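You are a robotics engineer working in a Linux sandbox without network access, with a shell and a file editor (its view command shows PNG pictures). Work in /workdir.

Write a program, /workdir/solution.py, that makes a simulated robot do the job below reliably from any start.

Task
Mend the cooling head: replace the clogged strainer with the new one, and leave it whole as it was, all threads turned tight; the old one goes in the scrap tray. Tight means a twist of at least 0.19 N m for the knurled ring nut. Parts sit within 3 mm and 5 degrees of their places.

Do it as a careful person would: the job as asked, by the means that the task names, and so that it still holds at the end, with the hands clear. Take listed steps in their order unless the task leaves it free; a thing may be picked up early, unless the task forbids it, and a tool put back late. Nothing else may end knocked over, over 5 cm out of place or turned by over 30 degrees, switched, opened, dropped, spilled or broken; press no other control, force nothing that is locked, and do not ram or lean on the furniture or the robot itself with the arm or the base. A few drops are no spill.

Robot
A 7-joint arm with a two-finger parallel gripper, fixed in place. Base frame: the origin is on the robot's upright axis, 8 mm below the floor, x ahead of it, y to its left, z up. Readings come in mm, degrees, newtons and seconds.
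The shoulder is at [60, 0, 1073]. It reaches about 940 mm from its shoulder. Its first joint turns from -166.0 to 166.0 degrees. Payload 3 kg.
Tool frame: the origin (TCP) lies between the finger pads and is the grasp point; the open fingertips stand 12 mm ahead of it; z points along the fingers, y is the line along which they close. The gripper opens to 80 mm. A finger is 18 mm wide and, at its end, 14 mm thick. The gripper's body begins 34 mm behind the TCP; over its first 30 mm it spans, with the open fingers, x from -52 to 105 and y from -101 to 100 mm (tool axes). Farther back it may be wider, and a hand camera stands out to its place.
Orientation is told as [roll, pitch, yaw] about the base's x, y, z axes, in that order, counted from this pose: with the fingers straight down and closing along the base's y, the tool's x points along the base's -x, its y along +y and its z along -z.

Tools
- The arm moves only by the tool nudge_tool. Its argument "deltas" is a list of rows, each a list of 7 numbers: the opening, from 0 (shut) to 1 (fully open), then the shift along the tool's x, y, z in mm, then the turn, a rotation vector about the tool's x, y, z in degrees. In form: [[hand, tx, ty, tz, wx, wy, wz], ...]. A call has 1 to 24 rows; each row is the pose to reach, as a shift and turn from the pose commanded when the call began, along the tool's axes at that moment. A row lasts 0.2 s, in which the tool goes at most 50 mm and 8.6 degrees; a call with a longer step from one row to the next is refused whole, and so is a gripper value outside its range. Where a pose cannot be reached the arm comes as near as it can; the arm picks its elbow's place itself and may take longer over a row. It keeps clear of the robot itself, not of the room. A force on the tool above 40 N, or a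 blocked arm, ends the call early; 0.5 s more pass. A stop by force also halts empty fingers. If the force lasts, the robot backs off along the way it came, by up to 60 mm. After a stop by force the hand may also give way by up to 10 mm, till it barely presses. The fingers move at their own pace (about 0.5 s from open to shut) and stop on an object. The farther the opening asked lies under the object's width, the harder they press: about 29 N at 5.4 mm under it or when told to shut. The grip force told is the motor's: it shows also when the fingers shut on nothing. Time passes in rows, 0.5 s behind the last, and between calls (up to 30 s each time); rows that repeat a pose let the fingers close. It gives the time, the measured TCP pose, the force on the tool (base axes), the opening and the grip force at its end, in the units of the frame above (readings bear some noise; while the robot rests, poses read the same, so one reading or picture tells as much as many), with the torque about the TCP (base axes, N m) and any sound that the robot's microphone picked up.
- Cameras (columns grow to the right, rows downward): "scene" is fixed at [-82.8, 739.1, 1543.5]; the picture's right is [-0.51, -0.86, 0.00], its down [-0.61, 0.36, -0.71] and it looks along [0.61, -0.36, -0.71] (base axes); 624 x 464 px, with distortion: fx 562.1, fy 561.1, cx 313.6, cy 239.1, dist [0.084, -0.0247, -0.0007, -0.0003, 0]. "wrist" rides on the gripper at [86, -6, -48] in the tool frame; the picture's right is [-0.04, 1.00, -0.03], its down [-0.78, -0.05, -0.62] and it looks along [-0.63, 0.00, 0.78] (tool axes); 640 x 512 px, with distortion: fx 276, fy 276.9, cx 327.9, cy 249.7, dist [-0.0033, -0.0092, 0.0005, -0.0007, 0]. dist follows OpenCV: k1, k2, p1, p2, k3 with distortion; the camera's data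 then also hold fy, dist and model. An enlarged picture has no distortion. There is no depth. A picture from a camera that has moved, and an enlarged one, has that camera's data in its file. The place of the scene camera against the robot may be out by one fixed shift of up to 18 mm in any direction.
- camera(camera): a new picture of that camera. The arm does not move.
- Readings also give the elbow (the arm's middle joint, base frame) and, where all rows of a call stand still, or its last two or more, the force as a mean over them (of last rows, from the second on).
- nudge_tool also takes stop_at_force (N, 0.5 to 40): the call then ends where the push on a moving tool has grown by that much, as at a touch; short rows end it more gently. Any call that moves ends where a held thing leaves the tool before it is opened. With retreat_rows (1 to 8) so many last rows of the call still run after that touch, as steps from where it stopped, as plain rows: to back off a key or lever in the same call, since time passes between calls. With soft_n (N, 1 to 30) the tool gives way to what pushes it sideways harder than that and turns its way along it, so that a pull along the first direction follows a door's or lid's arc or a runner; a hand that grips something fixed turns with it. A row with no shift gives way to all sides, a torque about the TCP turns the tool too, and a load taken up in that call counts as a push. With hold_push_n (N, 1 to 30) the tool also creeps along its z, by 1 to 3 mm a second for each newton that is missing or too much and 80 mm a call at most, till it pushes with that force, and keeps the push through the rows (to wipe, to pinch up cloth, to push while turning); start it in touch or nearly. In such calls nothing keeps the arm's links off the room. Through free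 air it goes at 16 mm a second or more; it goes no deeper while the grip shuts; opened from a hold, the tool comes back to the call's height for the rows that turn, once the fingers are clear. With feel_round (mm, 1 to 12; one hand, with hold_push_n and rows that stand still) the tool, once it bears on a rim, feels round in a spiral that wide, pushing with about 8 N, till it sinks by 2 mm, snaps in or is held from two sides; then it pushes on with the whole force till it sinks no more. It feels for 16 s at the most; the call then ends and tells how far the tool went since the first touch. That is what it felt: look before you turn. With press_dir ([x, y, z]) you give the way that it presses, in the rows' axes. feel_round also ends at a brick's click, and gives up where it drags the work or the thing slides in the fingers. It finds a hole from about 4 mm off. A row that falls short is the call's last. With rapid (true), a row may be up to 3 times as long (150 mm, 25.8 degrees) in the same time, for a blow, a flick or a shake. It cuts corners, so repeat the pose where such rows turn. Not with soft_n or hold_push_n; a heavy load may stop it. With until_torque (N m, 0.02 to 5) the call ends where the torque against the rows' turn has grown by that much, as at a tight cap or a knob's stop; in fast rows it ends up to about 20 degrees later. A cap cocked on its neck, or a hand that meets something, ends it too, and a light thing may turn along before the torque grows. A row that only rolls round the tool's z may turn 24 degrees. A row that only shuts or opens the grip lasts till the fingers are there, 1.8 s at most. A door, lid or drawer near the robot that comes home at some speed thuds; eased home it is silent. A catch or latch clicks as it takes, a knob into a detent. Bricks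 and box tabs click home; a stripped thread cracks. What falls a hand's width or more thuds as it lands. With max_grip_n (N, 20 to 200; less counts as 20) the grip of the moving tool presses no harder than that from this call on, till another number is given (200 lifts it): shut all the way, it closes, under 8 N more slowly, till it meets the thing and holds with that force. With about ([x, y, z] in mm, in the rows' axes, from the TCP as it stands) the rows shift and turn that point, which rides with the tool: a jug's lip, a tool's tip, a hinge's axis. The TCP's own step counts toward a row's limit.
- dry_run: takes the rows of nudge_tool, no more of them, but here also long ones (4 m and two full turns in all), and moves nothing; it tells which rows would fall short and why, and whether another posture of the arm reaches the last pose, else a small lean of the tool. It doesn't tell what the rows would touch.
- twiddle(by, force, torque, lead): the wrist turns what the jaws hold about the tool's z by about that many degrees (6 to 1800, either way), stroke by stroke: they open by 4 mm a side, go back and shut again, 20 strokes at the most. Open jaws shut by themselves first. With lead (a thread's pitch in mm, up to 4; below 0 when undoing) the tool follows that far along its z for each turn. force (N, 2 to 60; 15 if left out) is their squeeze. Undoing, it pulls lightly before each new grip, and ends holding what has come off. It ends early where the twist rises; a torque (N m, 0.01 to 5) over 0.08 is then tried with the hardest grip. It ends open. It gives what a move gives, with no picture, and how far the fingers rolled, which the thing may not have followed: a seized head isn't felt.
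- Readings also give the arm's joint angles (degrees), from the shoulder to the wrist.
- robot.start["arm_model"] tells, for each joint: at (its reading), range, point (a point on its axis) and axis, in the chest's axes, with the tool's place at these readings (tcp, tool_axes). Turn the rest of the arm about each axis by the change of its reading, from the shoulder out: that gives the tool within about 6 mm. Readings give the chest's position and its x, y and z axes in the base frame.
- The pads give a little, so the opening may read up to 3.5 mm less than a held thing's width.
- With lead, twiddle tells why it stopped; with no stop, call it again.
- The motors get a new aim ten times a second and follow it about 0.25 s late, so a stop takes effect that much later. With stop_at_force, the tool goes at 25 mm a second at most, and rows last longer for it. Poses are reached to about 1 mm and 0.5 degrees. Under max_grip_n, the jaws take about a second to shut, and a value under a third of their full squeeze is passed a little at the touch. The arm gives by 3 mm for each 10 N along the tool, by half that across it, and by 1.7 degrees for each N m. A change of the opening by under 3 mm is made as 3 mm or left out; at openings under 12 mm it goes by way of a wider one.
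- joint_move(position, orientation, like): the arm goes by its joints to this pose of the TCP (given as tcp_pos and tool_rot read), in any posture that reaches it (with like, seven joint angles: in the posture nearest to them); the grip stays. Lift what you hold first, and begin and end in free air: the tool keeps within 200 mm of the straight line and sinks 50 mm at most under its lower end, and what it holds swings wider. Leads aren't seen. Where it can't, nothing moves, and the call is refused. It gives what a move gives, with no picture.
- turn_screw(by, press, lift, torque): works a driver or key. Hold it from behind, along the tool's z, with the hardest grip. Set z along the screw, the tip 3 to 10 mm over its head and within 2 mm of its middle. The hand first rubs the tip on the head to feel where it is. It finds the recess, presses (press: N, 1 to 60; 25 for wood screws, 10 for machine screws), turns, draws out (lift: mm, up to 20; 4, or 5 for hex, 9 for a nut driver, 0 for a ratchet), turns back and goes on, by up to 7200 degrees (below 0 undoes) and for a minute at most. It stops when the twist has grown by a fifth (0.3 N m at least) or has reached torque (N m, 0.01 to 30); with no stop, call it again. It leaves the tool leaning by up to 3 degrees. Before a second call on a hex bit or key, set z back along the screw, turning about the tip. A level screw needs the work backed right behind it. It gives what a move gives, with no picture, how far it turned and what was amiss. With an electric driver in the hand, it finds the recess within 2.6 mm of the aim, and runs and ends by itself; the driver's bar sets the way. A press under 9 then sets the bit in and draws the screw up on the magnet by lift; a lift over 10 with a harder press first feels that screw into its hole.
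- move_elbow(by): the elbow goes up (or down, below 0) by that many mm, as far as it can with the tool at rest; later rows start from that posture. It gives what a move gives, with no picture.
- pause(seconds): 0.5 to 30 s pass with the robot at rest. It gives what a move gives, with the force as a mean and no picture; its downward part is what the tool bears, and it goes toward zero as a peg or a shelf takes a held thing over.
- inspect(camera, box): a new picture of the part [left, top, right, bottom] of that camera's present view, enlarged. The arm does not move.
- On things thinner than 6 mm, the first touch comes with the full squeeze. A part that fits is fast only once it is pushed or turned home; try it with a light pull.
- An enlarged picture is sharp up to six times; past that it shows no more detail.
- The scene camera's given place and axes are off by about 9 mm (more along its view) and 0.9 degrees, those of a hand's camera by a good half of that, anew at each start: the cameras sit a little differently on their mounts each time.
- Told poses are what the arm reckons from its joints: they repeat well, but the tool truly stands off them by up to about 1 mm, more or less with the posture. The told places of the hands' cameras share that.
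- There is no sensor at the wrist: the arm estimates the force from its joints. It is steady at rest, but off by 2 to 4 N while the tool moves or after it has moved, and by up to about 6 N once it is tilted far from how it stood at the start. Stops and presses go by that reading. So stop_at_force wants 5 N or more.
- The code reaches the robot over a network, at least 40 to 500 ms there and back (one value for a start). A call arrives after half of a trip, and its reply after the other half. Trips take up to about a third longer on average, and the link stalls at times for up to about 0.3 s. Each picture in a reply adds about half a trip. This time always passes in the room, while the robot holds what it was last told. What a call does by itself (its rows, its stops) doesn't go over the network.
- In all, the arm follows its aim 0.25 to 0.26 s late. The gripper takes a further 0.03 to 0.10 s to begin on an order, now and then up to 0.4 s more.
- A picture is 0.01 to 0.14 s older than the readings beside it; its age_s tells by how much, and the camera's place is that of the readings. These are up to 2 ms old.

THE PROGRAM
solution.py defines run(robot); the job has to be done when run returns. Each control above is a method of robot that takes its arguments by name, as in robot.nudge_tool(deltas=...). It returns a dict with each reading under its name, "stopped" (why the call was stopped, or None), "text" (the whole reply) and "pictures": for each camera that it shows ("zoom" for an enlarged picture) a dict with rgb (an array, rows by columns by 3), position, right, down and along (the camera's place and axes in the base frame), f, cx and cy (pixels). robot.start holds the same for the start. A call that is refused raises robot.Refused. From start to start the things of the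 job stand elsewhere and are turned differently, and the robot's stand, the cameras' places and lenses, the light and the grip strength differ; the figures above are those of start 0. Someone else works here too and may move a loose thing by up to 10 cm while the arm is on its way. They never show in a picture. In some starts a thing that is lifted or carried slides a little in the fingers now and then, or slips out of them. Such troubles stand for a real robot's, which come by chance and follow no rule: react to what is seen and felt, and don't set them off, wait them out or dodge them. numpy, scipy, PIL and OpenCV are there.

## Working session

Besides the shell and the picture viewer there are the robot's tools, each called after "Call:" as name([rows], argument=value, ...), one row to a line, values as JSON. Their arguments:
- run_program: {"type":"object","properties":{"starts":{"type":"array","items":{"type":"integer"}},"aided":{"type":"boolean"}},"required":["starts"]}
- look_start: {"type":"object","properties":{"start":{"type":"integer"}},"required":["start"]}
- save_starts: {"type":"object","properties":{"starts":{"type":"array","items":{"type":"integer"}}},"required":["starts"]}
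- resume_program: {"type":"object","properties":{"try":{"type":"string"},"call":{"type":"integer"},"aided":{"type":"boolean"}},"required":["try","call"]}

Start 0 reads:
time: 0.0
tcp_pos: [402.5, -40.9, 1043.6]
tool_rot: [0.0, 0.0, 0.0]
contact_force: [0.0, 0.0, 0.0]
wrist_torque: [0.0, 0.0, 0.0]
finger_gap: 80.0
grasp_force: 0.0
joint angles: [-5.9, -35.1, -0.9, 156.3, -0.6, 58.8, -6.3]
elbow: [-54.1, 10.1, 1379.1]
chest position: [-0.1, -0.2, 1073.2]
chest axes: [[1.0, -0.0003, 0.0], [0.0003, 1.0, 0.0], [0.0, 0.0, 1.0]]
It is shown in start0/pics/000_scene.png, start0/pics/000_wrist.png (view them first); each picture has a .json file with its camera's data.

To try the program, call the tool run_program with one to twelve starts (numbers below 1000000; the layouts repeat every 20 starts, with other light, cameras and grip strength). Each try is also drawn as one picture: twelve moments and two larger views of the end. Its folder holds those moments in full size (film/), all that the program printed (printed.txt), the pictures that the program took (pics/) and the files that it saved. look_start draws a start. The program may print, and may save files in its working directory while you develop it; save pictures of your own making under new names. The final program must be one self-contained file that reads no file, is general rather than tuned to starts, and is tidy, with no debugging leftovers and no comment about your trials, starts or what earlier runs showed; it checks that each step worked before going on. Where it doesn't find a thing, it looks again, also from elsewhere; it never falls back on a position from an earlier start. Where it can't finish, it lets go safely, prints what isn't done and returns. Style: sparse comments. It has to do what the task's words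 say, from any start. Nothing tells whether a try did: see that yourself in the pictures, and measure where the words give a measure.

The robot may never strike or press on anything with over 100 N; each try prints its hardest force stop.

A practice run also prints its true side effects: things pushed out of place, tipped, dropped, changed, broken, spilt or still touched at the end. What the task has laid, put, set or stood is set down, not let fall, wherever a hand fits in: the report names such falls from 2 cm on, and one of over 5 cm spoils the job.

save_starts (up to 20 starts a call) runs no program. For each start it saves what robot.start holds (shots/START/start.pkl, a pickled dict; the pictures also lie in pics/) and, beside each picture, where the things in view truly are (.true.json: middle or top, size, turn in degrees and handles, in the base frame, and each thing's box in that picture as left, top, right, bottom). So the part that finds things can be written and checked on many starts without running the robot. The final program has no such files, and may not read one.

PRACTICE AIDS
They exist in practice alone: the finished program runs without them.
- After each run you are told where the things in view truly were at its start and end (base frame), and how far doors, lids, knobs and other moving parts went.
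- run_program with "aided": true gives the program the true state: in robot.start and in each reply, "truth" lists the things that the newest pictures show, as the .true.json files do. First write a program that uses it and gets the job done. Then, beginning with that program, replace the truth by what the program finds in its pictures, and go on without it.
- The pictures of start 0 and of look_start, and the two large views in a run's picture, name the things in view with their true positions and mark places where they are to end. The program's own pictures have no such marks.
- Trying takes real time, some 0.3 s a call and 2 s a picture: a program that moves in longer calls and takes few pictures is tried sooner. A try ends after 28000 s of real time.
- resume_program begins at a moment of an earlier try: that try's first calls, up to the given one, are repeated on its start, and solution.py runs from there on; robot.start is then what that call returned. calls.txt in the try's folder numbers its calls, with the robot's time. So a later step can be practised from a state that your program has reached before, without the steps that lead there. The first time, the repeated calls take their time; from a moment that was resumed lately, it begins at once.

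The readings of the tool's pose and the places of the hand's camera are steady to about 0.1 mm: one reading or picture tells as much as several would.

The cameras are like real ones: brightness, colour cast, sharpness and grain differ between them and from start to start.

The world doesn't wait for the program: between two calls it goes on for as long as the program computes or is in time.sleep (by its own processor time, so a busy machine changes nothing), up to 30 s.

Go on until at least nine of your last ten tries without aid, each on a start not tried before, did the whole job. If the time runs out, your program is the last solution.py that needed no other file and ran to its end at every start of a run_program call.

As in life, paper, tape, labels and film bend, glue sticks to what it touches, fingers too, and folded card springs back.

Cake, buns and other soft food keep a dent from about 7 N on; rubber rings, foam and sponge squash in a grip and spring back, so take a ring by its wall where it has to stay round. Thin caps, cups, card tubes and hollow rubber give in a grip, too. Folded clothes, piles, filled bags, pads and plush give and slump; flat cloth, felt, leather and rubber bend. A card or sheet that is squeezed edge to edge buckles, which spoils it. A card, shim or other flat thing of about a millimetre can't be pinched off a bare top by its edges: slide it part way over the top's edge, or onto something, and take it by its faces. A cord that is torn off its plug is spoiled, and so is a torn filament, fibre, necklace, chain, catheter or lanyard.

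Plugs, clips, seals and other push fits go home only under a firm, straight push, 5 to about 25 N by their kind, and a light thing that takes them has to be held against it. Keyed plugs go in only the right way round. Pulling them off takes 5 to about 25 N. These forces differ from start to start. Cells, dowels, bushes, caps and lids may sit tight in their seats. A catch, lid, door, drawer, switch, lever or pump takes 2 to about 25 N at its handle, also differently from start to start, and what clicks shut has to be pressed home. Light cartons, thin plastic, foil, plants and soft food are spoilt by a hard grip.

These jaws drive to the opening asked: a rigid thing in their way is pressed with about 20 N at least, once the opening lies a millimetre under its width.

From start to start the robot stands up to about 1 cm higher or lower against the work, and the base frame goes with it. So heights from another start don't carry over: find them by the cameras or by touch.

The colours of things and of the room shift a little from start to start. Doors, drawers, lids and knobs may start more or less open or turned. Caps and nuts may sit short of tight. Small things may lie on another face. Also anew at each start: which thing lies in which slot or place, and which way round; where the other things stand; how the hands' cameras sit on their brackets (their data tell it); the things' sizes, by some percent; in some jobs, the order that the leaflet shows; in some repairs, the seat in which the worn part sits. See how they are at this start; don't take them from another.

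```bash
cd /workdir && ls -laR . | head -50 && cat start0/pics/*.json; nproc; free -g; python3 -V
```

```text
.:
total 16
drwxr-xr-x  4 agent agent 4096 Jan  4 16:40 .
drwxr-xr-x 22 root  root  4096 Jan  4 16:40 ..
drwxr-xr-x  2 agent agent 4096 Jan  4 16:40 pics
drwxr-xr-x  3 agent agent 4096 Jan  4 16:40 start0

./pics:
total 8
drwxr-xr-x 2 agent agent 4096 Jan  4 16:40 .
drwxr-xr-x 4 agent agent 4096 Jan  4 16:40 ..

./start0:
total 12
drwxr-xr-x 3 agent agent 4096 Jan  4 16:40 .
drwxr-xr-x 4 agent agent 4096 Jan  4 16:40 ..
drwxr-xr-x 2 agent agent 4096 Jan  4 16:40 pics

./start0/pics:
total 880
drwxr-xr-x 2 agent agent   4096 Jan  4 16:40 .
drwxr-xr-x 3 agent agent   4096 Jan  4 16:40 ..
-rw-r--r-- 1 agent agent    275 Jan  1  1970 000_scene.json
-rw-r--r-- 1 agent agent 400941 Jan  1  1970 000_scene.png
-rw-r--r-- 1 agent agent    276 Jan  1  1970 000_wrist.json
-rw-r--r-- 1 agent agent 482334 Jan  1  1970 000_wrist.png
{"position": [-82.8, 739.1, 1543.5], "right": [-0.5098, -0.8603, 0.0], "down": [-0.607, 0.3597, -0.7087], "along": [0.6097, -0.3613, -0.7055], "f": 562.1, "cx": 313.6, "cy": 239.1, "fy": 561.1, "dist": [0.084, -0.0247, -0.0007, -0.0003, 0], "model": "radial", "age_s": 0.021}{"position": [317.3, -47.6, 1092.1], "right": [0.0362, 0.999, 0.0285], "down": [0.7803, -0.0461, 0.6238], "along": [0.6245, -0.0004, -0.7811], "f": 276.0, "cx": 327.9, "cy": 249.7, "fy": 276.9, "dist": [-0.0033, -0.0092, 0.0005, -0.0007, 0], "model": "radial", "age_s": 0.025}2
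               total        used        free      shared  buff/cache   available
Mem:               3           0           3           0           0           3
Swap:              0           0           0
Python 3.13.15
```

View /workdir/start0/pics/000_scene.png

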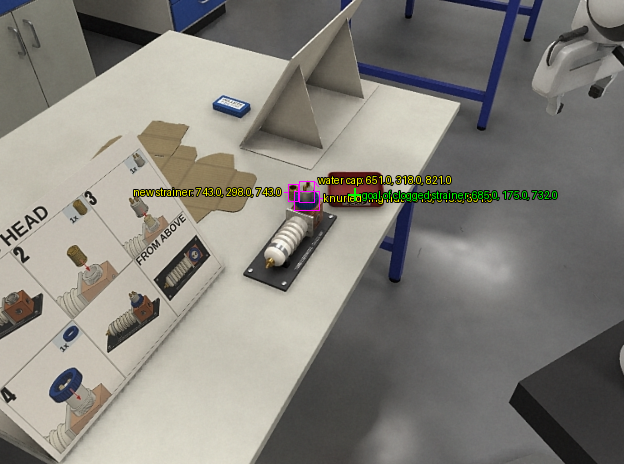

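View /workdir/start0/pics/000_wrist.png

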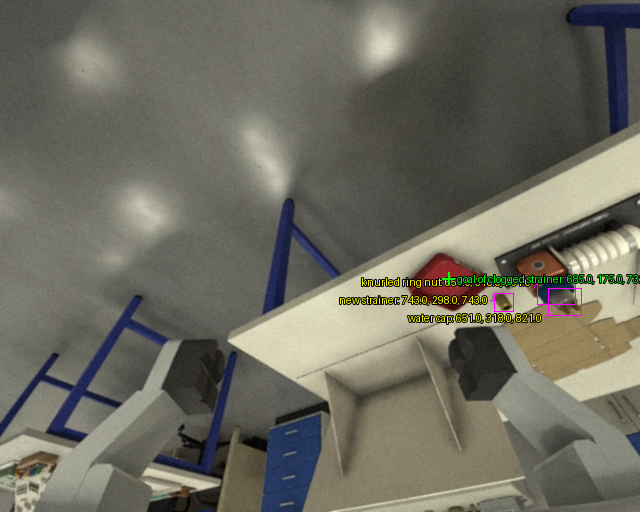

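Call:
save_starts(starts=[0,1,2,3,4,5,6,7,8,9,10,11,12,13,14,15,16,17,18,19])

```text
shots/0: start.pkl, pics/000_scene.true.json, pics/000_wrist.true.json
shots/1: start.pkl, pics/000_scene.true.json, pics/000_wrist.true.json
shots/2: start.pkl, pics/000_scene.true.json, pics/000_wrist.true.json
shots/3: start.pkl, pics/000_scene.true.json, pics/000_wrist.true.json
shots/4: start.pkl, pics/000_scene.true.json, pics/000_wrist.true.json
shots/5: start.pkl, pics/000_scene.true.json, pics/000_wrist.true.json
shots/6: start.pkl, pics/000_scene.true.json, pics/000_wrist.true.json
shots/7: start.pkl, pics/000_scene.true.json, pics/000_wrist.true.json
shots/8: start.pkl, pics/000_scene.true.json, pics/000_wrist.true.json
shots/9: start.pkl, pics/000_scene.true.json, pics/000_wrist.true.json
shots/10: start.pkl, pics/000_scene.true.json, pics/000_wrist.true.json
shots/11: start.pkl, pics/000_scene.true.json, pics/000_wrist.true.json
shots/12: start.pkl, pics/000_scene.true.json, pics/000_wrist.true.json
shots/13: start.pkl, pics/000_scene.true.json, pics/000_wrist.true.json
shots/14: start.pkl, pics/000_scene.true.json, pics/000_wrist.true.json
shots/15: start.pkl, pics/000_scene.true.json, pics/000_wrist.true.json
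shots/16: start.pkl, pics/000_scene.true.json, pics/000_wrist.true.json
shots/17: start.pkl, pics/000_scene.true.json, pics/000_wrist.true.json
shots/18: start.pkl, pics/000_scene.true.json, pics/000_wrist.true.json
shots/19: start.pkl, pics/000_scene.true.json, pics/000_wrist.true.json
```

```bash
cd /workdir && ls -R shots/0; cat shots/0/pics/*.true.json; python3 -c "
import pickle
d=pickle.load(open('shots/0/start.pkl','rb'))
for k,v in d.items():
    if k=='pictures':
        for c,p in v.items():
            print(c,{a:(b if a!='rgb' else b.shape) for a,b in p.items()})
    else: print(k,repr(v))
"; python3 -c "
import cv2,scipy,numpy;print(cv2.__version__,scipy.__version__,numpy.__version__)"; pip list 2>/dev/null
```

```text
shots/0:
pics
start.pkl

shots/0/pics:
000_scene.json
000_scene.png
000_scene.true.json
000_wrist.json
000_wrist.png
000_wrist.true.json
{"time_s": 0.0, "things": [{"name": "new strainer", "centre": [743.0, 298.0, 743.0], "size": [22.0, 22.0, 30.0], "yaw": 171.0, "tilt": 0, "foot_top_z": [728.0, 758.0], "box": [288, 184, 298, 201]}, {"name": "water cap", "centre": [651.0, 318.0, 821.0], "size": [36.0, 36.0, 43.0], "yaw": -57.0, "tilt": 0, "foot_top_z": [799.0, 842.0], "box": [299, 181, 314, 202]}, {"name": "knurled ring nut", "centre": [651.0, 318.0, 801.0], "size": [48.0, 48.0, 15.0], "yaw": -57.0, "tilt": 0, "foot_top_z": [794.0, 809.0], "box": [294, 191, 319, 210]}, {"name": "scrap tray", "top": [685.0, 175.0, 732.0], "size": [111.0, 86.0], "yaw": -121.0}]}{"time_s": 0.0, "things": [{"name": "new strainer", "centre": [743.0, 298.0, 743.0], "size": [22.0, 22.0, 30.0], "yaw": 171.0, "tilt": 0, "foot_top_z": [728.0, 758.0], "box": [494, 293, 513, 311]}, {"name": "water cap", "centre": [651.0, 318.0, 821.0], "size": [36.0, 36.0, 43.0], "yaw":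 -57.0, "tilt": 0, "foot_top_z": [799.0, 842.0], "box": [548, 288, 581, 315]}, {"name": "knurled ring nut", "centre": [651.0, 318.0, 801.0], "size": [48.0, 48.0, 15.0], "yaw": -57.0, "tilt": 0, "foot_top_z": [794.0, 809.0], "box": [537, 277, 575, 304]}, {"name": "scrap tray", "top": [685.0, 175.0, 732.0], "size": [111.0, 86.0], "yaw": -121.0}]}stopped None
text 'time: 0.0\ntcp_pos: [402.5, -40.9, 1043.6]\ntool_rot: [0.0, 0.0, 0.0]\ncontact_force: [0.0, 0.0, 0.0]\nwrist_torque: [0.0, 0.0, 0.0]\nfinger_gap: 80.0\ngrasp_force: 0.0\njoint angles: [-5.9, -35.1, -0.9, 156.3, -0.6, 58.8, -6.3]\nelbow: [-54.1, 10.1, 1379.1]\nchest position: [-0.1, -0.2, 1073.2]\nchest axes: [[1.0, -0.0003, 0.0], [0.0003, 1.0, 0.0], [0.0, 0.0, 1.0]]'
time 0.0
tcp_pos [402.5, -40.9, 1043.6]
tool_rot [0.0, 0.0, 0.0]
contact_force [0.0, 0.0, 0.0]
wrist_torque [0.0, 0.0, 0.0]
finger_gap 80.0
grasp_force 0.0
joint angles [-5.9, -35.1, -0.9, 156.3, -0.6, 58.8, -6.3]
elbow [-54.1, 10.1, 1379.1]
chest position [-0.1, -0.2, 1073.2]
chest axes [[1.0, -0.0003, 0.0], [0.0003, 1.0, 0.0], [0.0, 0.0, 1.0]]
scene {'position': array([ -82.8,  739.1, 1543.5]), 'right': array([-0.5098, -0.8603,  0.    ]), 'down': array([-0.607 ,  0.3597, -0.7087]), 'along': array([ 0.6097, -0.3613, -0.7055]), 'f': 562.1, 'cx': 313.6, 'cy': 239.1, 'fy': 561.1, 'dist': array([ 0.084 , -0.0247, -0.0007, -0.0003,  0.    ]), 'model': 'radial', 'age_s': 0.021, 'rgb': (464, 624, 3)}
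wrist {'position': array([ 317.3,  -47.6, 1092.1]), 'right': array([0.0362, 0.999 , 0.0285]), 'down': array([ 0.7803, -0.0461,  0.6238]), 'along': array([ 6.245e-01, -4.000e-04, -7.811e-01]), 'f': 276.0, 'cx': 327.9, 'cy': 249.7, 'fy': 276.9, 'dist': array([-0.0033, -0.0092,  0.0005, -0.0007,  0.    ]), 'model': 'radial', 'age_s': 0.025, 'rgb': (512, 640, 3)}
arm_model {'at': [-5.88, -35.11, -0.86, 156.29, -0.58, 58.79, -6.29], 'range': [[-164.0, 164.0], [-99.0, 99.0], [-164.0, 164.0], [6.0, 174.0], [-164.0, 164.0], [-33.0, 179.0], [-209.0, 119.0]], 'point': [[60.0, 0.0, 0.0], [60.0, 0.0, 0.0], [-120.8, 18.6, 258.5], [-53.8, 10.5, 306.0], [315.1, -31.0, 177.7], [315.1, -31.0, 177.7], [402.7, -40.6, 70.8]], 'axis': [[0.0, 0.0, 1.0], [0.1025, 0.9947, 0.0], [-0.5721, 0.0589, 0.8181], [0.1146, 0.9934, 0.0086], [0.8504, -0.0936, -0.5178], [0.1094, 0.994, -0.0001], [0.0005, -0.0002, -1.0]], 'slides': [False, False, False, False, False, False, False], 'tcp': [402.7, -40.6, -29.2], 'tool_axes': [[-1.0, -0.0002, -0.0005], [-0.0002, 1.0, -0.0002], [0.0005, -0.0002, -1.0]]}
4.12.0 1.16.1 2.3.5
```

```bash
cd /workdir && python3 -c "
import json,pickle
import numpy as np
from PIL import Image
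for s in range(20):
    d=pickle.load(open(f'shots/{s}/start.pkl','rb'))
    t=json.load(open(f'shots/{s}/pics/000_scene.true.json'))['things']
    print(s,d['tcp_pos'],d['tool_rot'],d['pictures']['scene']['position'],d['pictures']['scene']['along'],d['pictures']['scene']['f'],d['pictures']['wrist']['f'])
    for x in t: print('    ',x)
for k in range(4):
  for cam,(w,h) in (('scene',(624,464)),('wrist',(640,512))):
    im=Image.new('RGB',(w*3,h*2))
    for i in range(6):
        s=k*6+i
        if s>19: break
        d=pickle.load(open(f'shots/{s}/start.pkl','rb'))
        im.paste(Image.fromarray(d['pictures'][cam]['rgb']),((i%3)*w,(i//3)*h))
    im.save(f'/tmp/m_{cam}{k}.png')
"
```

```text
0 [402.5, -40.9, 1043.6] [0.0, 0.0, 0.0] [ -82.8  739.1 1543.5] [ 0.6097 -0.3613 -0.7055] 562.1 276.0
     {'name': 'new strainer', 'centre': [743.0, 298.0, 743.0], 'size': [22.0, 22.0, 30.0], 'yaw': 171.0, 'tilt': 0, 'foot_top_z': [728.0, 758.0], 'box': [288, 184, 298, 201]}
     {'name': 'water cap', 'centre': [651.0, 318.0, 821.0], 'size': [36.0, 36.0, 43.0], 'yaw': -57.0, 'tilt': 0, 'foot_top_z': [799.0, 842.0], 'box': [299, 181, 314, 202]}
     {'name': 'knurled ring nut', 'centre': [651.0, 318.0, 801.0], 'size': [48.0, 48.0, 15.0], 'yaw': -57.0, 'tilt': 0, 'foot_top_z': [794.0, 809.0], 'box': [294, 191, 319, 210]}
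     {'name': 'scrap tray', 'top': [685.0, 175.0, 732.0], 'size': [111.0, 86.0], 'yaw': -121.0}
1 [241.3, 343.2, 1024.9] [0.0, 0.0, 0.0] [ 725.6 -263.5 1534.1] [-0.2088  0.6114 -0.7633] 482.7 258.1
     {'name': 'new strainer', 'centre': [596.0, 221.0, 733.0], 'size': [23.0, 23.0, 31.0], 'yaw': 13.0, 'tilt': 0, 'foot_top_z': [717.0, 748.0], 'box': [339, 284, 351, 303]}
     {'name': 'water cap', 'centre': [597.0, 340.0, 814.0], 'size': [37.0, 37.0, 45.0], 'yaw': -46.0, 'tilt': 0, 'foot_top_z': [792.0, 837.0], 'box': [358, 211, 374, 233]}
     {'name': 'knurled ring nut', 'centre': [597.0, 340.0, 794.0], 'size': [51.0, 51.0, 16.0], 'yaw': -46.0, 'tilt': 0, 'foot_top_z': [786.0, 802.0], 'box': [352, 219, 378, 241]}
     {'name': 'scrap tray', 'top': [785.0, 145.0, 721.0], 'size': [108.0, 89.0], 'yaw': -60.0}
2 [383.4, 227.5, 1079.1] [-0.1, 0.0, 0.0] [ 638.8  -85.9 1551.4] [-0.1605  0.637  -0.754 ] 578.6 237.2
     {'name': 'new strainer', 'centre': [659.0, 473.0, 740.0], 'size': [22.0, 22.0, 30.0], 'yaw': -103.0, 'tilt': 0, 'foot_top_z': [725.0, 755.0], 'box': [403, 304, 419, 325]}
     {'name': 'water cap', 'centre': [514.0, 510.0, 820.0], 'size': [36.0, 36.0, 44.0], 'yaw': -32.0, 'tilt': 0, 'foot_top_z': [798.0, 842.0], 'box': [322, 235, 341, 261]}
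     {'name': 'knurled ring nut', 'centre': [514.0, 510.0, 800.0], 'size': [49.0, 49.0, 15.0], 'yaw': -32.0, 'tilt': 0, 'foot_top_z': [792.0, 807.0], 'box': [316, 245, 347, 271]}
     {'name': 'scrap tray', 'top': [717.0, 380.0, 728.0], 'size': [105.0, 88.0], 'yaw': -40.0}
3 [426.6, -250.3, 1047.0] [0.1, 0.0, 0.0] [ 264.5  541.6 1585.5] [ 0.4645 -0.4711 -0.7499] 588.5 209.9
     {'name': 'new strainer', 'centre': [840.0, -66.0, 743.0], 'size': [22.0, 22.0, 30.0], 'yaw': 79.0, 'tilt': 0, 'foot_top_z': [728.0, 758.0], 'box': [313, 186, 325, 198]}
     {'name': 'water cap', 'centre': [767.0, 9.0, 823.0], 'size': [36.0, 36.0, 44.0], 'yaw': -82.0, 'tilt': 0, 'foot_top_z': [801.0, 844.0], 'box': [311, 193, 328, 217]}
     {'name': 'knurled ring nut', 'centre': [767.0, 9.0, 803.0], 'size': [49.0, 49.0, 15.0], 'yaw': -82.0, 'tilt': 0, 'foot_top_z': [795.0, 811.0], 'box': [306, 203, 334, 226]}
     {'name': 'scrap tray', 'top': [757.0, -214.0, 731.0], 'size': [107.0, 90.0], 'yaw': 88.0}
4 [158.2, 403.1, 1045.8] [-0.1, 0.0, -0.1] [ 421.8 -523.6 1739.1] [ 0.0292  0.7341 -0.6784] 618.7 287.5
     {'name': 'new strainer', 'centre': [602.0, 389.0, 738.0], 'size': [23.0, 23.0, 31.0], 'yaw': 78.0, 'tilt': 0, 'foot_top_z': [723.0, 754.0], 'box': [368, 273, 379, 290]}
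     {'name': 'water cap', 'centre': [481.0, 425.0, 820.0], 'size': [37.0, 37.0, 45.0], 'yaw': -41.0, 'tilt': 0, 'foot_top_z': [797.0, 842.0], 'box': [311, 235, 325, 255]}
     {'name': 'knurled ring nut', 'centre': [481.0, 425.0, 800.0], 'size': [50.0, 50.0, 15.0], 'yaw': -41.0, 'tilt': 0, 'foot_top_z': [792.0, 807.0], 'box': [307, 243, 329, 262]}
     {'name': 'scrap tray', 'top': [659.0, 232.0, 727.0], 'size': [107.0, 89.0], 'yaw': -58.0}
5 [228.4, 333.5, 1065.2] [-0.1, 0.0, 0.0] [ 558.3  405.9 1548.3] [-0.5226  0.2795 -0.8054] 514.1 280.9
     {'name': 'new strainer', 'centre': [244.0, 766.0, 745.0], 'size': [23.0, 23.0, 31.0], 'yaw': 152.0, 'tilt': 0, 'foot_top_z': [729.0, 760.0], 'box': [421, 281, 436, 301]}
     {'name': 'water cap', 'centre': [165.0, 699.0, 826.0], 'size': [37.0, 37.0, 45.0], 'yaw': 0.0, 'tilt': 0, 'foot_top_z': [804.0, 849.0], 'box': [365, 235, 385, 260]}
     {'name': 'knurled ring nut', 'centre': [165.0, 699.0, 806.0], 'size': [50.0, 50.0, 16.0], 'yaw': 0.0, 'tilt': 0, 'foot_top_z': [798.0, 814.0], 'box': [359, 241, 389, 269]}
     {'name': 'scrap tray', 'top': [320.0, 646.0, 733.0], 'size': [111.0, 85.0], 'yaw': 154.0}
6 [285.8, 477.9, 1113.3] [0.0, -0.1, -0.1] [ 617.2 -221.8 1349.5] [-0.1433  0.8074 -0.5723] 566.7 265.1
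     {'name': 'new strainer', 'centre': [531.0, 419.0, 732.0], 'size': [22.0, 22.0, 30.0], 'yaw': 152.0, 'tilt': 0, 'foot_top_z': [717.0, 748.0], 'box': [304, 305, 320, 328]}
     {'name': 'water cap', 'centre': [524.0, 539.0, 812.0], 'size': [36.0, 36.0, 43.0], 'yaw': -39.0, 'tilt': 0, 'foot_top_z': [790.0, 833.0], 'box': [311, 216, 330, 241]}
     {'name': 'knurled ring nut', 'centre': [524.0, 539.0, 792.0], 'size': [49.0, 49.0, 15.0], 'yaw': -39.0, 'tilt': 0, 'foot_top_z': [785.0, 800.0], 'box': [305, 229, 336, 252]}
     {'name': 'scrap tray', 'top': [690.0, 346.0, 721.0], 'size': [107.0, 86.0], 'yaw': 144.0}
7 [338.3, -173.1, 1110.2] [0.0, 0.1, 0.0] [ 591.8 -487.5 1560.8] [-0.0999  0.6937 -0.7133] 539.4 265.9
     {'name': 'new strainer', 'centre': [562.0, 205.0, 733.0], 'size': [23.0, 23.0, 31.0], 'yaw': 19.0, 'tilt': 0, 'foot_top_z': [717.0, 748.0], 'box': [327, 259, 339, 278]}
     {'name': 'water cap', 'centre': [637.0, 247.0, 814.0], 'size': [37.0, 37.0, 45.0], 'yaw': -52.0, 'tilt': 0, 'foot_top_z': [792.0, 837.0], 'box': [368, 216, 386, 239]}
     {'name': 'knurled ring nut', 'centre': [637.0, 247.0, 794.0], 'size': [51.0, 51.0, 16.0], 'yaw': -52.0, 'tilt': 0, 'foot_top_z': [786.0, 802.0], 'box': [362, 225, 390, 248]}
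     {'name': 'scrap tray', 'top': [777.0, 32.0, 721.0], 'size': [111.0, 91.0], 'yaw': -35.0}
8 [316.7, 416.7, 1111.2] [0.0, 0.0, 0.0] [-260.5  533.5 1406.6] [ 0.8009 -0.0234 -0.5983] 557.4 243.1
     {'name': 'new strainer', 'centre': [753.0, 318.0, 735.0], 'size': [22.0, 22.0, 30.0], 'yaw': -12.0, 'tilt': 0, 'foot_top_z': [720.0, 750.0], 'box': [390, 202, 402, 219]}
     {'name': 'water cap', 'centre': [619.0, 394.0, 813.0], 'size': [36.0, 36.0, 43.0], 'yaw': -42.0, 'tilt': 0, 'foot_top_z': [791.0, 834.0], 'box': [362, 203, 379, 225]}
     {'name': 'knurled ring nut', 'centre': [619.0, 394.0, 793.0], 'size': [48.0, 48.0, 15.0], 'yaw': -42.0, 'tilt': 0, 'foot_top_z': [786.0, 801.0], 'box': [357, 215, 382, 233]}
     {'name': 'scrap tray', 'top': [800.0, 221.0, 724.0], 'size': [111.0, 92.0], 'yaw': -34.0}
9 [123.5, 421.5, 1084.6] [0.0, 0.0, 0.0] [ 614.2 -106.2 1549.5] [-0.2597  0.5656 -0.7827] 525.5 243.5
     {'name': 'new strainer', 'centre': [494.0, 301.0, 734.0], 'size': [23.0, 23.0, 31.0], 'yaw': 153.0, 'tilt': 0, 'foot_top_z': [719.0, 750.0], 'box': [335, 332, 349, 352]}
     {'name': 'water cap', 'centre': [475.0, 434.0, 816.0], 'size': [37.0, 37.0, 45.0], 'yaw': -32.0, 'tilt': 0, 'foot_top_z': [794.0, 838.0], 'box': [353, 237, 373, 261]}
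     {'name': 'knurled ring nut', 'centre': [475.0, 434.0, 796.0], 'size': [51.0, 51.0, 16.0], 'yaw': -32.0, 'tilt': 0, 'foot_top_z': [788.0, 803.0], 'box': [347, 244, 377, 270]}
     {'name': 'scrap tray', 'top': [626.0, 292.0, 722.0], 'size': [109.0, 90.0], 'yaw': 149.0}
     {'name': 'leaflet', 'centre': [248.0, 740.0, 851.0], 'size': [420.0, 193.0, 265.0], 'yaw': -24.0, 'tilt': 0, 'foot_top_z': [719.0, 984.0], 'box': [222, -8, 420, 217]}
10 [419.4, 185.3, 1067.7] [0.0, 0.0, 0.0] [-109.5  547.5 1479.5] [ 0.7314 -0.188  -0.6555] 536.2 241.3
     {'name': 'new strainer', 'centre': [647.0, 205.0, 741.0], 'size': [23.0, 23.0, 32.0], 'yaw': -113.0, 'tilt': 0, 'foot_top_z': [726.0, 757.0], 'box': [372, 230, 385, 249]}
     {'name': 'water cap', 'centre': [667.0, 328.0, 825.0], 'size': [38.0, 38.0, 46.0], 'yaw': -54.0, 'tilt': 0, 'foot_top_z': [802.0, 848.0], 'box': [310, 198, 326, 221]}
     {'name': 'knurled ring nut', 'centre': [667.0, 328.0, 804.0], 'size': [52.0, 52.0, 16.0], 'yaw': -54.0, 'tilt': 0, 'foot_top_z': [796.0, 812.0], 'box': [304, 210, 331, 231]}
     {'name': 'scrap tray', 'top': [703.0, 134.0, 729.0], 'size': [111.0, 86.0], 'yaw': 113.0}
     {'name': 'scrap tray', 'centre': [703.0, 134.0, 739.0], 'size': [119.0, 93.0, 27.0], 'yaw': 113.0, 'tilt': 0, 'foot_top_z': [726.0, 753.0], 'box': [367, 193, 435, 242]}
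11 [424.2, 96.9, 1119.1] [0.0, 0.0, 0.1] [-358.5  519.5 1437.9] [ 0.8128 -0.0258 -0.5819] 521.8 259.2
     {'name': 'new strainer', 'centre': [618.0, 374.0, 739.0], 'size': [22.0, 22.0, 30.0], 'yaw': -8.0, 'tilt': 0, 'foot_top_z': [723.0, 754.0], 'box': [356, 233, 367, 249]}
     {'name': 'water cap', 'centre': [537.0, 437.0, 818.0], 'size': [36.0, 36.0, 43.0], 'yaw': -42.0, 'tilt': 0, 'foot_top_z': [796.0, 840.0], 'box': [331, 222, 346, 242]}
     {'name': 'knurled ring nut', 'centre': [537.0, 437.0, 798.0], 'size': [49.0, 49.0, 15.0], 'yaw': -42.0, 'tilt': 0, 'foot_top_z': [791.0, 806.0], 'box': [326, 232, 350, 250]}
     {'name': 'scrap tray', 'top': [641.0, 265.0, 727.0], 'size': [112.0, 87.0], 'yaw': -65.0}
12 [434.1, 45.3, 1125.0] [0.0, -0.1, -0.1] [ 360.1  914.6 1640.7] [ 0.1666 -0.7716 -0.6139] 643.8 213.9
     {'name': 'new strainer', 'centre': [620.0, -363.0, 736.0], 'size': [24.0, 24.0, 32.0], 'yaw': 93.0, 'tilt': 0, 'foot_top_z': [720.0, 751.0], 'box': [336, 195, 345, 210]}
     {'name': 'water cap', 'centre': [617.0, -216.0, 819.0], 'size': [38.0, 38.0, 46.0], 'yaw': -99.0, 'tilt': 0, 'foot_top_z': [796.0, 842.0], 'box': [321, 196, 336, 217]}
     {'name': 'knurled ring nut', 'centre': [617.0, -216.0, 799.0], 'size': [52.0, 52.0, 16.0], 'yaw': -99.0, 'tilt': 0, 'foot_top_z': [791.0, 807.0], 'box': [316, 208, 340, 225]}
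     {'name': 'scrap tray', 'top': [502.0, -412.0, 724.0], 'size': [111.0, 89.0], 'yaw': -19.0}
13 [343.7, -319.0, 1047.5] [0.0, -0.1, 0.0] [ 627.9  296.6 1506.8] [-0.1357 -0.6842 -0.7165] 510.6 261.1
     {'name': 'new strainer', 'centre': [397.0, -484.0, 728.0], 'size': [23.0, 23.0, 32.0], 'yaw': 126.0, 'tilt': 0, 'foot_top_z': [712.0, 744.0], 'box': [341, 200, 348, 216]}
     {'name': 'water cap', 'centre': [441.0, -431.0, 811.0], 'size': [38.0, 38.0, 46.0], 'yaw': -127.0, 'tilt': 0, 'foot_top_z': [788.0, 834.0], 'box': [321, 186, 338, 209]}
     {'name': 'knurled ring nut', 'centre': [441.0, -431.0, 791.0], 'size': [52.0, 52.0, 16.0], 'yaw': -127.0, 'tilt': 0, 'foot_top_z': [783.0, 799.0], 'box': [316, 197, 343, 217]}
     {'name': 'scrap tray', 'top': [298.0, -620.0, 716.0], 'size': [106.0, 89.0], 'yaw': -129.0}
     {'name': 'scrap tray', 'centre': [298.0, -620.0, 725.0], 'size': [114.0, 96.0, 27.0], 'yaw': -129.0, 'tilt': 0, 'foot_top_z': [712.0, 739.0], 'box': [343, 144, 397, 188]}
14 [429.5, 262.6, 1029.6] [0.0, -0.1, 0.0] [-210.   753.5 1439.8] [ 0.6849 -0.3419 -0.6434] 513.6 274.2
     {'name': 'new strainer', 'centre': [606.0, 191.0, 728.0], 'size': [24.0, 24.0, 32.0], 'yaw': -111.0, 'tilt': 0, 'foot_top_z': [712.0, 743.0], 'box': [360, 189, 371, 205]}
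     {'name': 'water cap', 'centre': [568.0, 357.0, 811.0], 'size': [38.0, 38.0, 46.0], 'yaw': -42.0, 'tilt': 0, 'foot_top_z': [788.0, 834.0], 'box': [301, 183, 317, 205]}
     {'name': 'knurled ring nut', 'centre': [568.0, 357.0, 790.0], 'size': [52.0, 52.0, 16.0], 'yaw': -42.0, 'tilt': 0, 'foot_top_z': [783.0, 798.0], 'box': [297, 194, 322, 214]}
     {'name': 'scrap tray', 'top': [699.0, 160.0, 715.0], 'size': [104.0, 87.0], 'yaw': -117.0}
     {'name': 'scrap tray', 'centre': [699.0, 160.0, 725.0], 'size': [111.0, 95.0, 27.0], 'yaw': -117.0, 'tilt': 0, 'foot_top_z': [712.0, 739.0], 'box': [334, 160, 381, 189]}
     {'name': 'brown mailer tuck flap', 'centre': [669.0, 440.0, 713.0], 'handles': [[657.0, 425.0, 713.0]], 'moves': 'turns', 'axis': [-0.8, 0.6, 0.0], 'pivot': [685.0, 462.0, 713.0], 'now': -0.0, 'shut_open': [90.0, 0.0], 'box': [237, 198, 274, 237]}
15 [207.7, 385.2, 1095.5] [0.0, 0.1, -0.1] [  54.6  610.2 1628.4] [ 0.5608 -0.2251 -0.7967] 518.3 298.6
     {'name': 'new strainer', 'centre': [755.0, 239.0, 745.0], 'size': [23.0, 23.0, 31.0], 'yaw': 13.0, 'tilt': 0, 'foot_top_z': [729.0, 761.0], 'box': [329, 184, 340, 200]}
     {'name': 'water cap', 'centre': [681.0, 310.0, 828.0], 'size': [38.0, 38.0, 45.0], 'yaw': -47.0, 'tilt': 0, 'foot_top_z': [805.0, 850.0], 'box': [311, 189, 327, 210]}
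     {'name': 'knurled ring nut', 'centre': [681.0, 310.0, 807.0], 'size': [51.0, 51.0, 16.0], 'yaw': -47.0, 'tilt': 0, 'foot_top_z': [799.0, 815.0], 'box': [306, 197, 332, 218]}
     {'name': 'scrap tray', 'top': [816.0, 132.0, 733.0], 'size': [108.0, 86.0], 'yaw': 140.0}
16 [394.3, 210.1, 1026.9] [0.0, 0.1, -0.1] [ 565.7 -324.  1554.5] [ 0.0425  0.6758 -0.7359] 586.4 235.0
     {'name': 'new strainer', 'centre': [624.0, 160.0, 742.0], 'size': [22.0, 22.0, 30.0], 'yaw': 35.0, 'tilt': 0, 'foot_top_z': [727.0, 757.0], 'box': [316, 341, 330, 363]}
     {'name': 'water cap', 'centre': [597.0, 344.0, 819.0], 'size': [35.0, 35.0, 42.0], 'yaw': -48.0, 'tilt': 0, 'foot_top_z': [798.0, 841.0], 'box': [291, 221, 309, 245]}
     {'name': 'knurled ring nut', 'centre': [597.0, 344.0, 800.0], 'size': [48.0, 48.0, 15.0], 'yaw': -48.0, 'tilt': 0, 'foot_top_z': [793.0, 808.0], 'box': [285, 230, 314, 254]}
     {'name': 'scrap tray', 'top': [782.0, 123.0, 731.0], 'size': [111.0, 90.0], 'yaw': -47.0}
17 [225.9, 352.8, 1062.7] [-0.1, 0.0, 0.1] [-165.7  835.5 1494.6] [ 0.6504 -0.328  -0.6851] 530.4 223.6
     {'name': 'new strainer', 'centre': [556.0, 290.0, 738.0], 'size': [24.0, 24.0, 32.0], 'yaw': -24.0, 'tilt': 0, 'foot_top_z': [722.0, 754.0], 'box': [376, 189, 388, 207]}
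     {'name': 'water cap', 'centre': [567.0, 396.0, 822.0], 'size': [38.0, 38.0, 46.0], 'yaw': -42.0, 'tilt': 0, 'foot_top_z': [799.0, 845.0], 'box': [330, 166, 347, 189]}
     {'name': 'knurled ring nut', 'centre': [567.0, 396.0, 801.0], 'size': [52.0, 52.0, 16.0], 'yaw': -42.0, 'tilt': 0, 'foot_top_z': [793.0, 809.0], 'box': [326, 177, 352, 197]}
     {'name': 'scrap tray', 'top': [674.0, 255.0, 726.0], 'size': [106.0, 92.0], 'yaw': 155.0}
18 [386.8, 78.5, 1060.3] [0.0, 0.0, 0.0] [-310.7  780.1 1334.4] [ 0.805  -0.2959 -0.5142] 557.7 245.3
     {'name': 'new strainer', 'centre': [498.0, 432.0, 728.0], 'size': [22.0, 22.0, 30.0], 'yaw': -155.0, 'tilt': 0, 'foot_top_z': [713.0, 743.0], 'box': [328, 250, 341, 269]}
     {'name': 'water cap', 'centre': [575.0, 458.0, 808.0], 'size': [37.0, 37.0, 44.0], 'yaw': -47.0, 'tilt': 0, 'foot_top_z': [786.0, 830.0], 'box': [300, 195, 317, 217]}
     {'name': 'knurled ring nut', 'centre': [575.0, 458.0, 788.0], 'size': [49.0, 49.0, 15.0], 'yaw': -47.0, 'tilt': 0, 'foot_top_z': [780.0, 796.0], 'box': [296, 209, 321, 226]}
     {'name': 'scrap tray', 'top': [664.0, 273.0, 717.0], 'size': [108.0, 86.0], 'yaw': -90.0}
19 [453.3, 5.1, 1105.3] [0.0, 0.0, -0.1] [ 513.  -348.4 1586.9] [ 0.1889  0.5692 -0.8002] 528.5 224.1
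     {'name': 'new strainer', 'centre': [819.0, -46.0, 739.0], 'size': [22.0, 22.0, 30.0], 'yaw': 128.0, 'tilt': 0, 'foot_top_z': [724.0, 754.0], 'box': [423, 337, 440, 357]}
     {'name': 'water cap', 'centre': [710.0, 147.0, 817.0], 'size': [36.0, 36.0, 43.0], 'yaw': -60.0, 'tilt': 0, 'foot_top_z': [796.0, 839.0], 'box': [322, 236, 339, 258]}
     {'name': 'knurled ring nut', 'centre': [710.0, 147.0, 798.0], 'size': [48.0, 48.0, 15.0], 'yaw': -60.0, 'tilt': 0, 'foot_top_z': [791.0, 806.0], 'box': [316, 242, 344, 267]}
     {'name': 'scrap tray', 'top': [716.0, 3.0, 728.0], 'size': [107.0, 91.0], 'yaw': 24.0}
```

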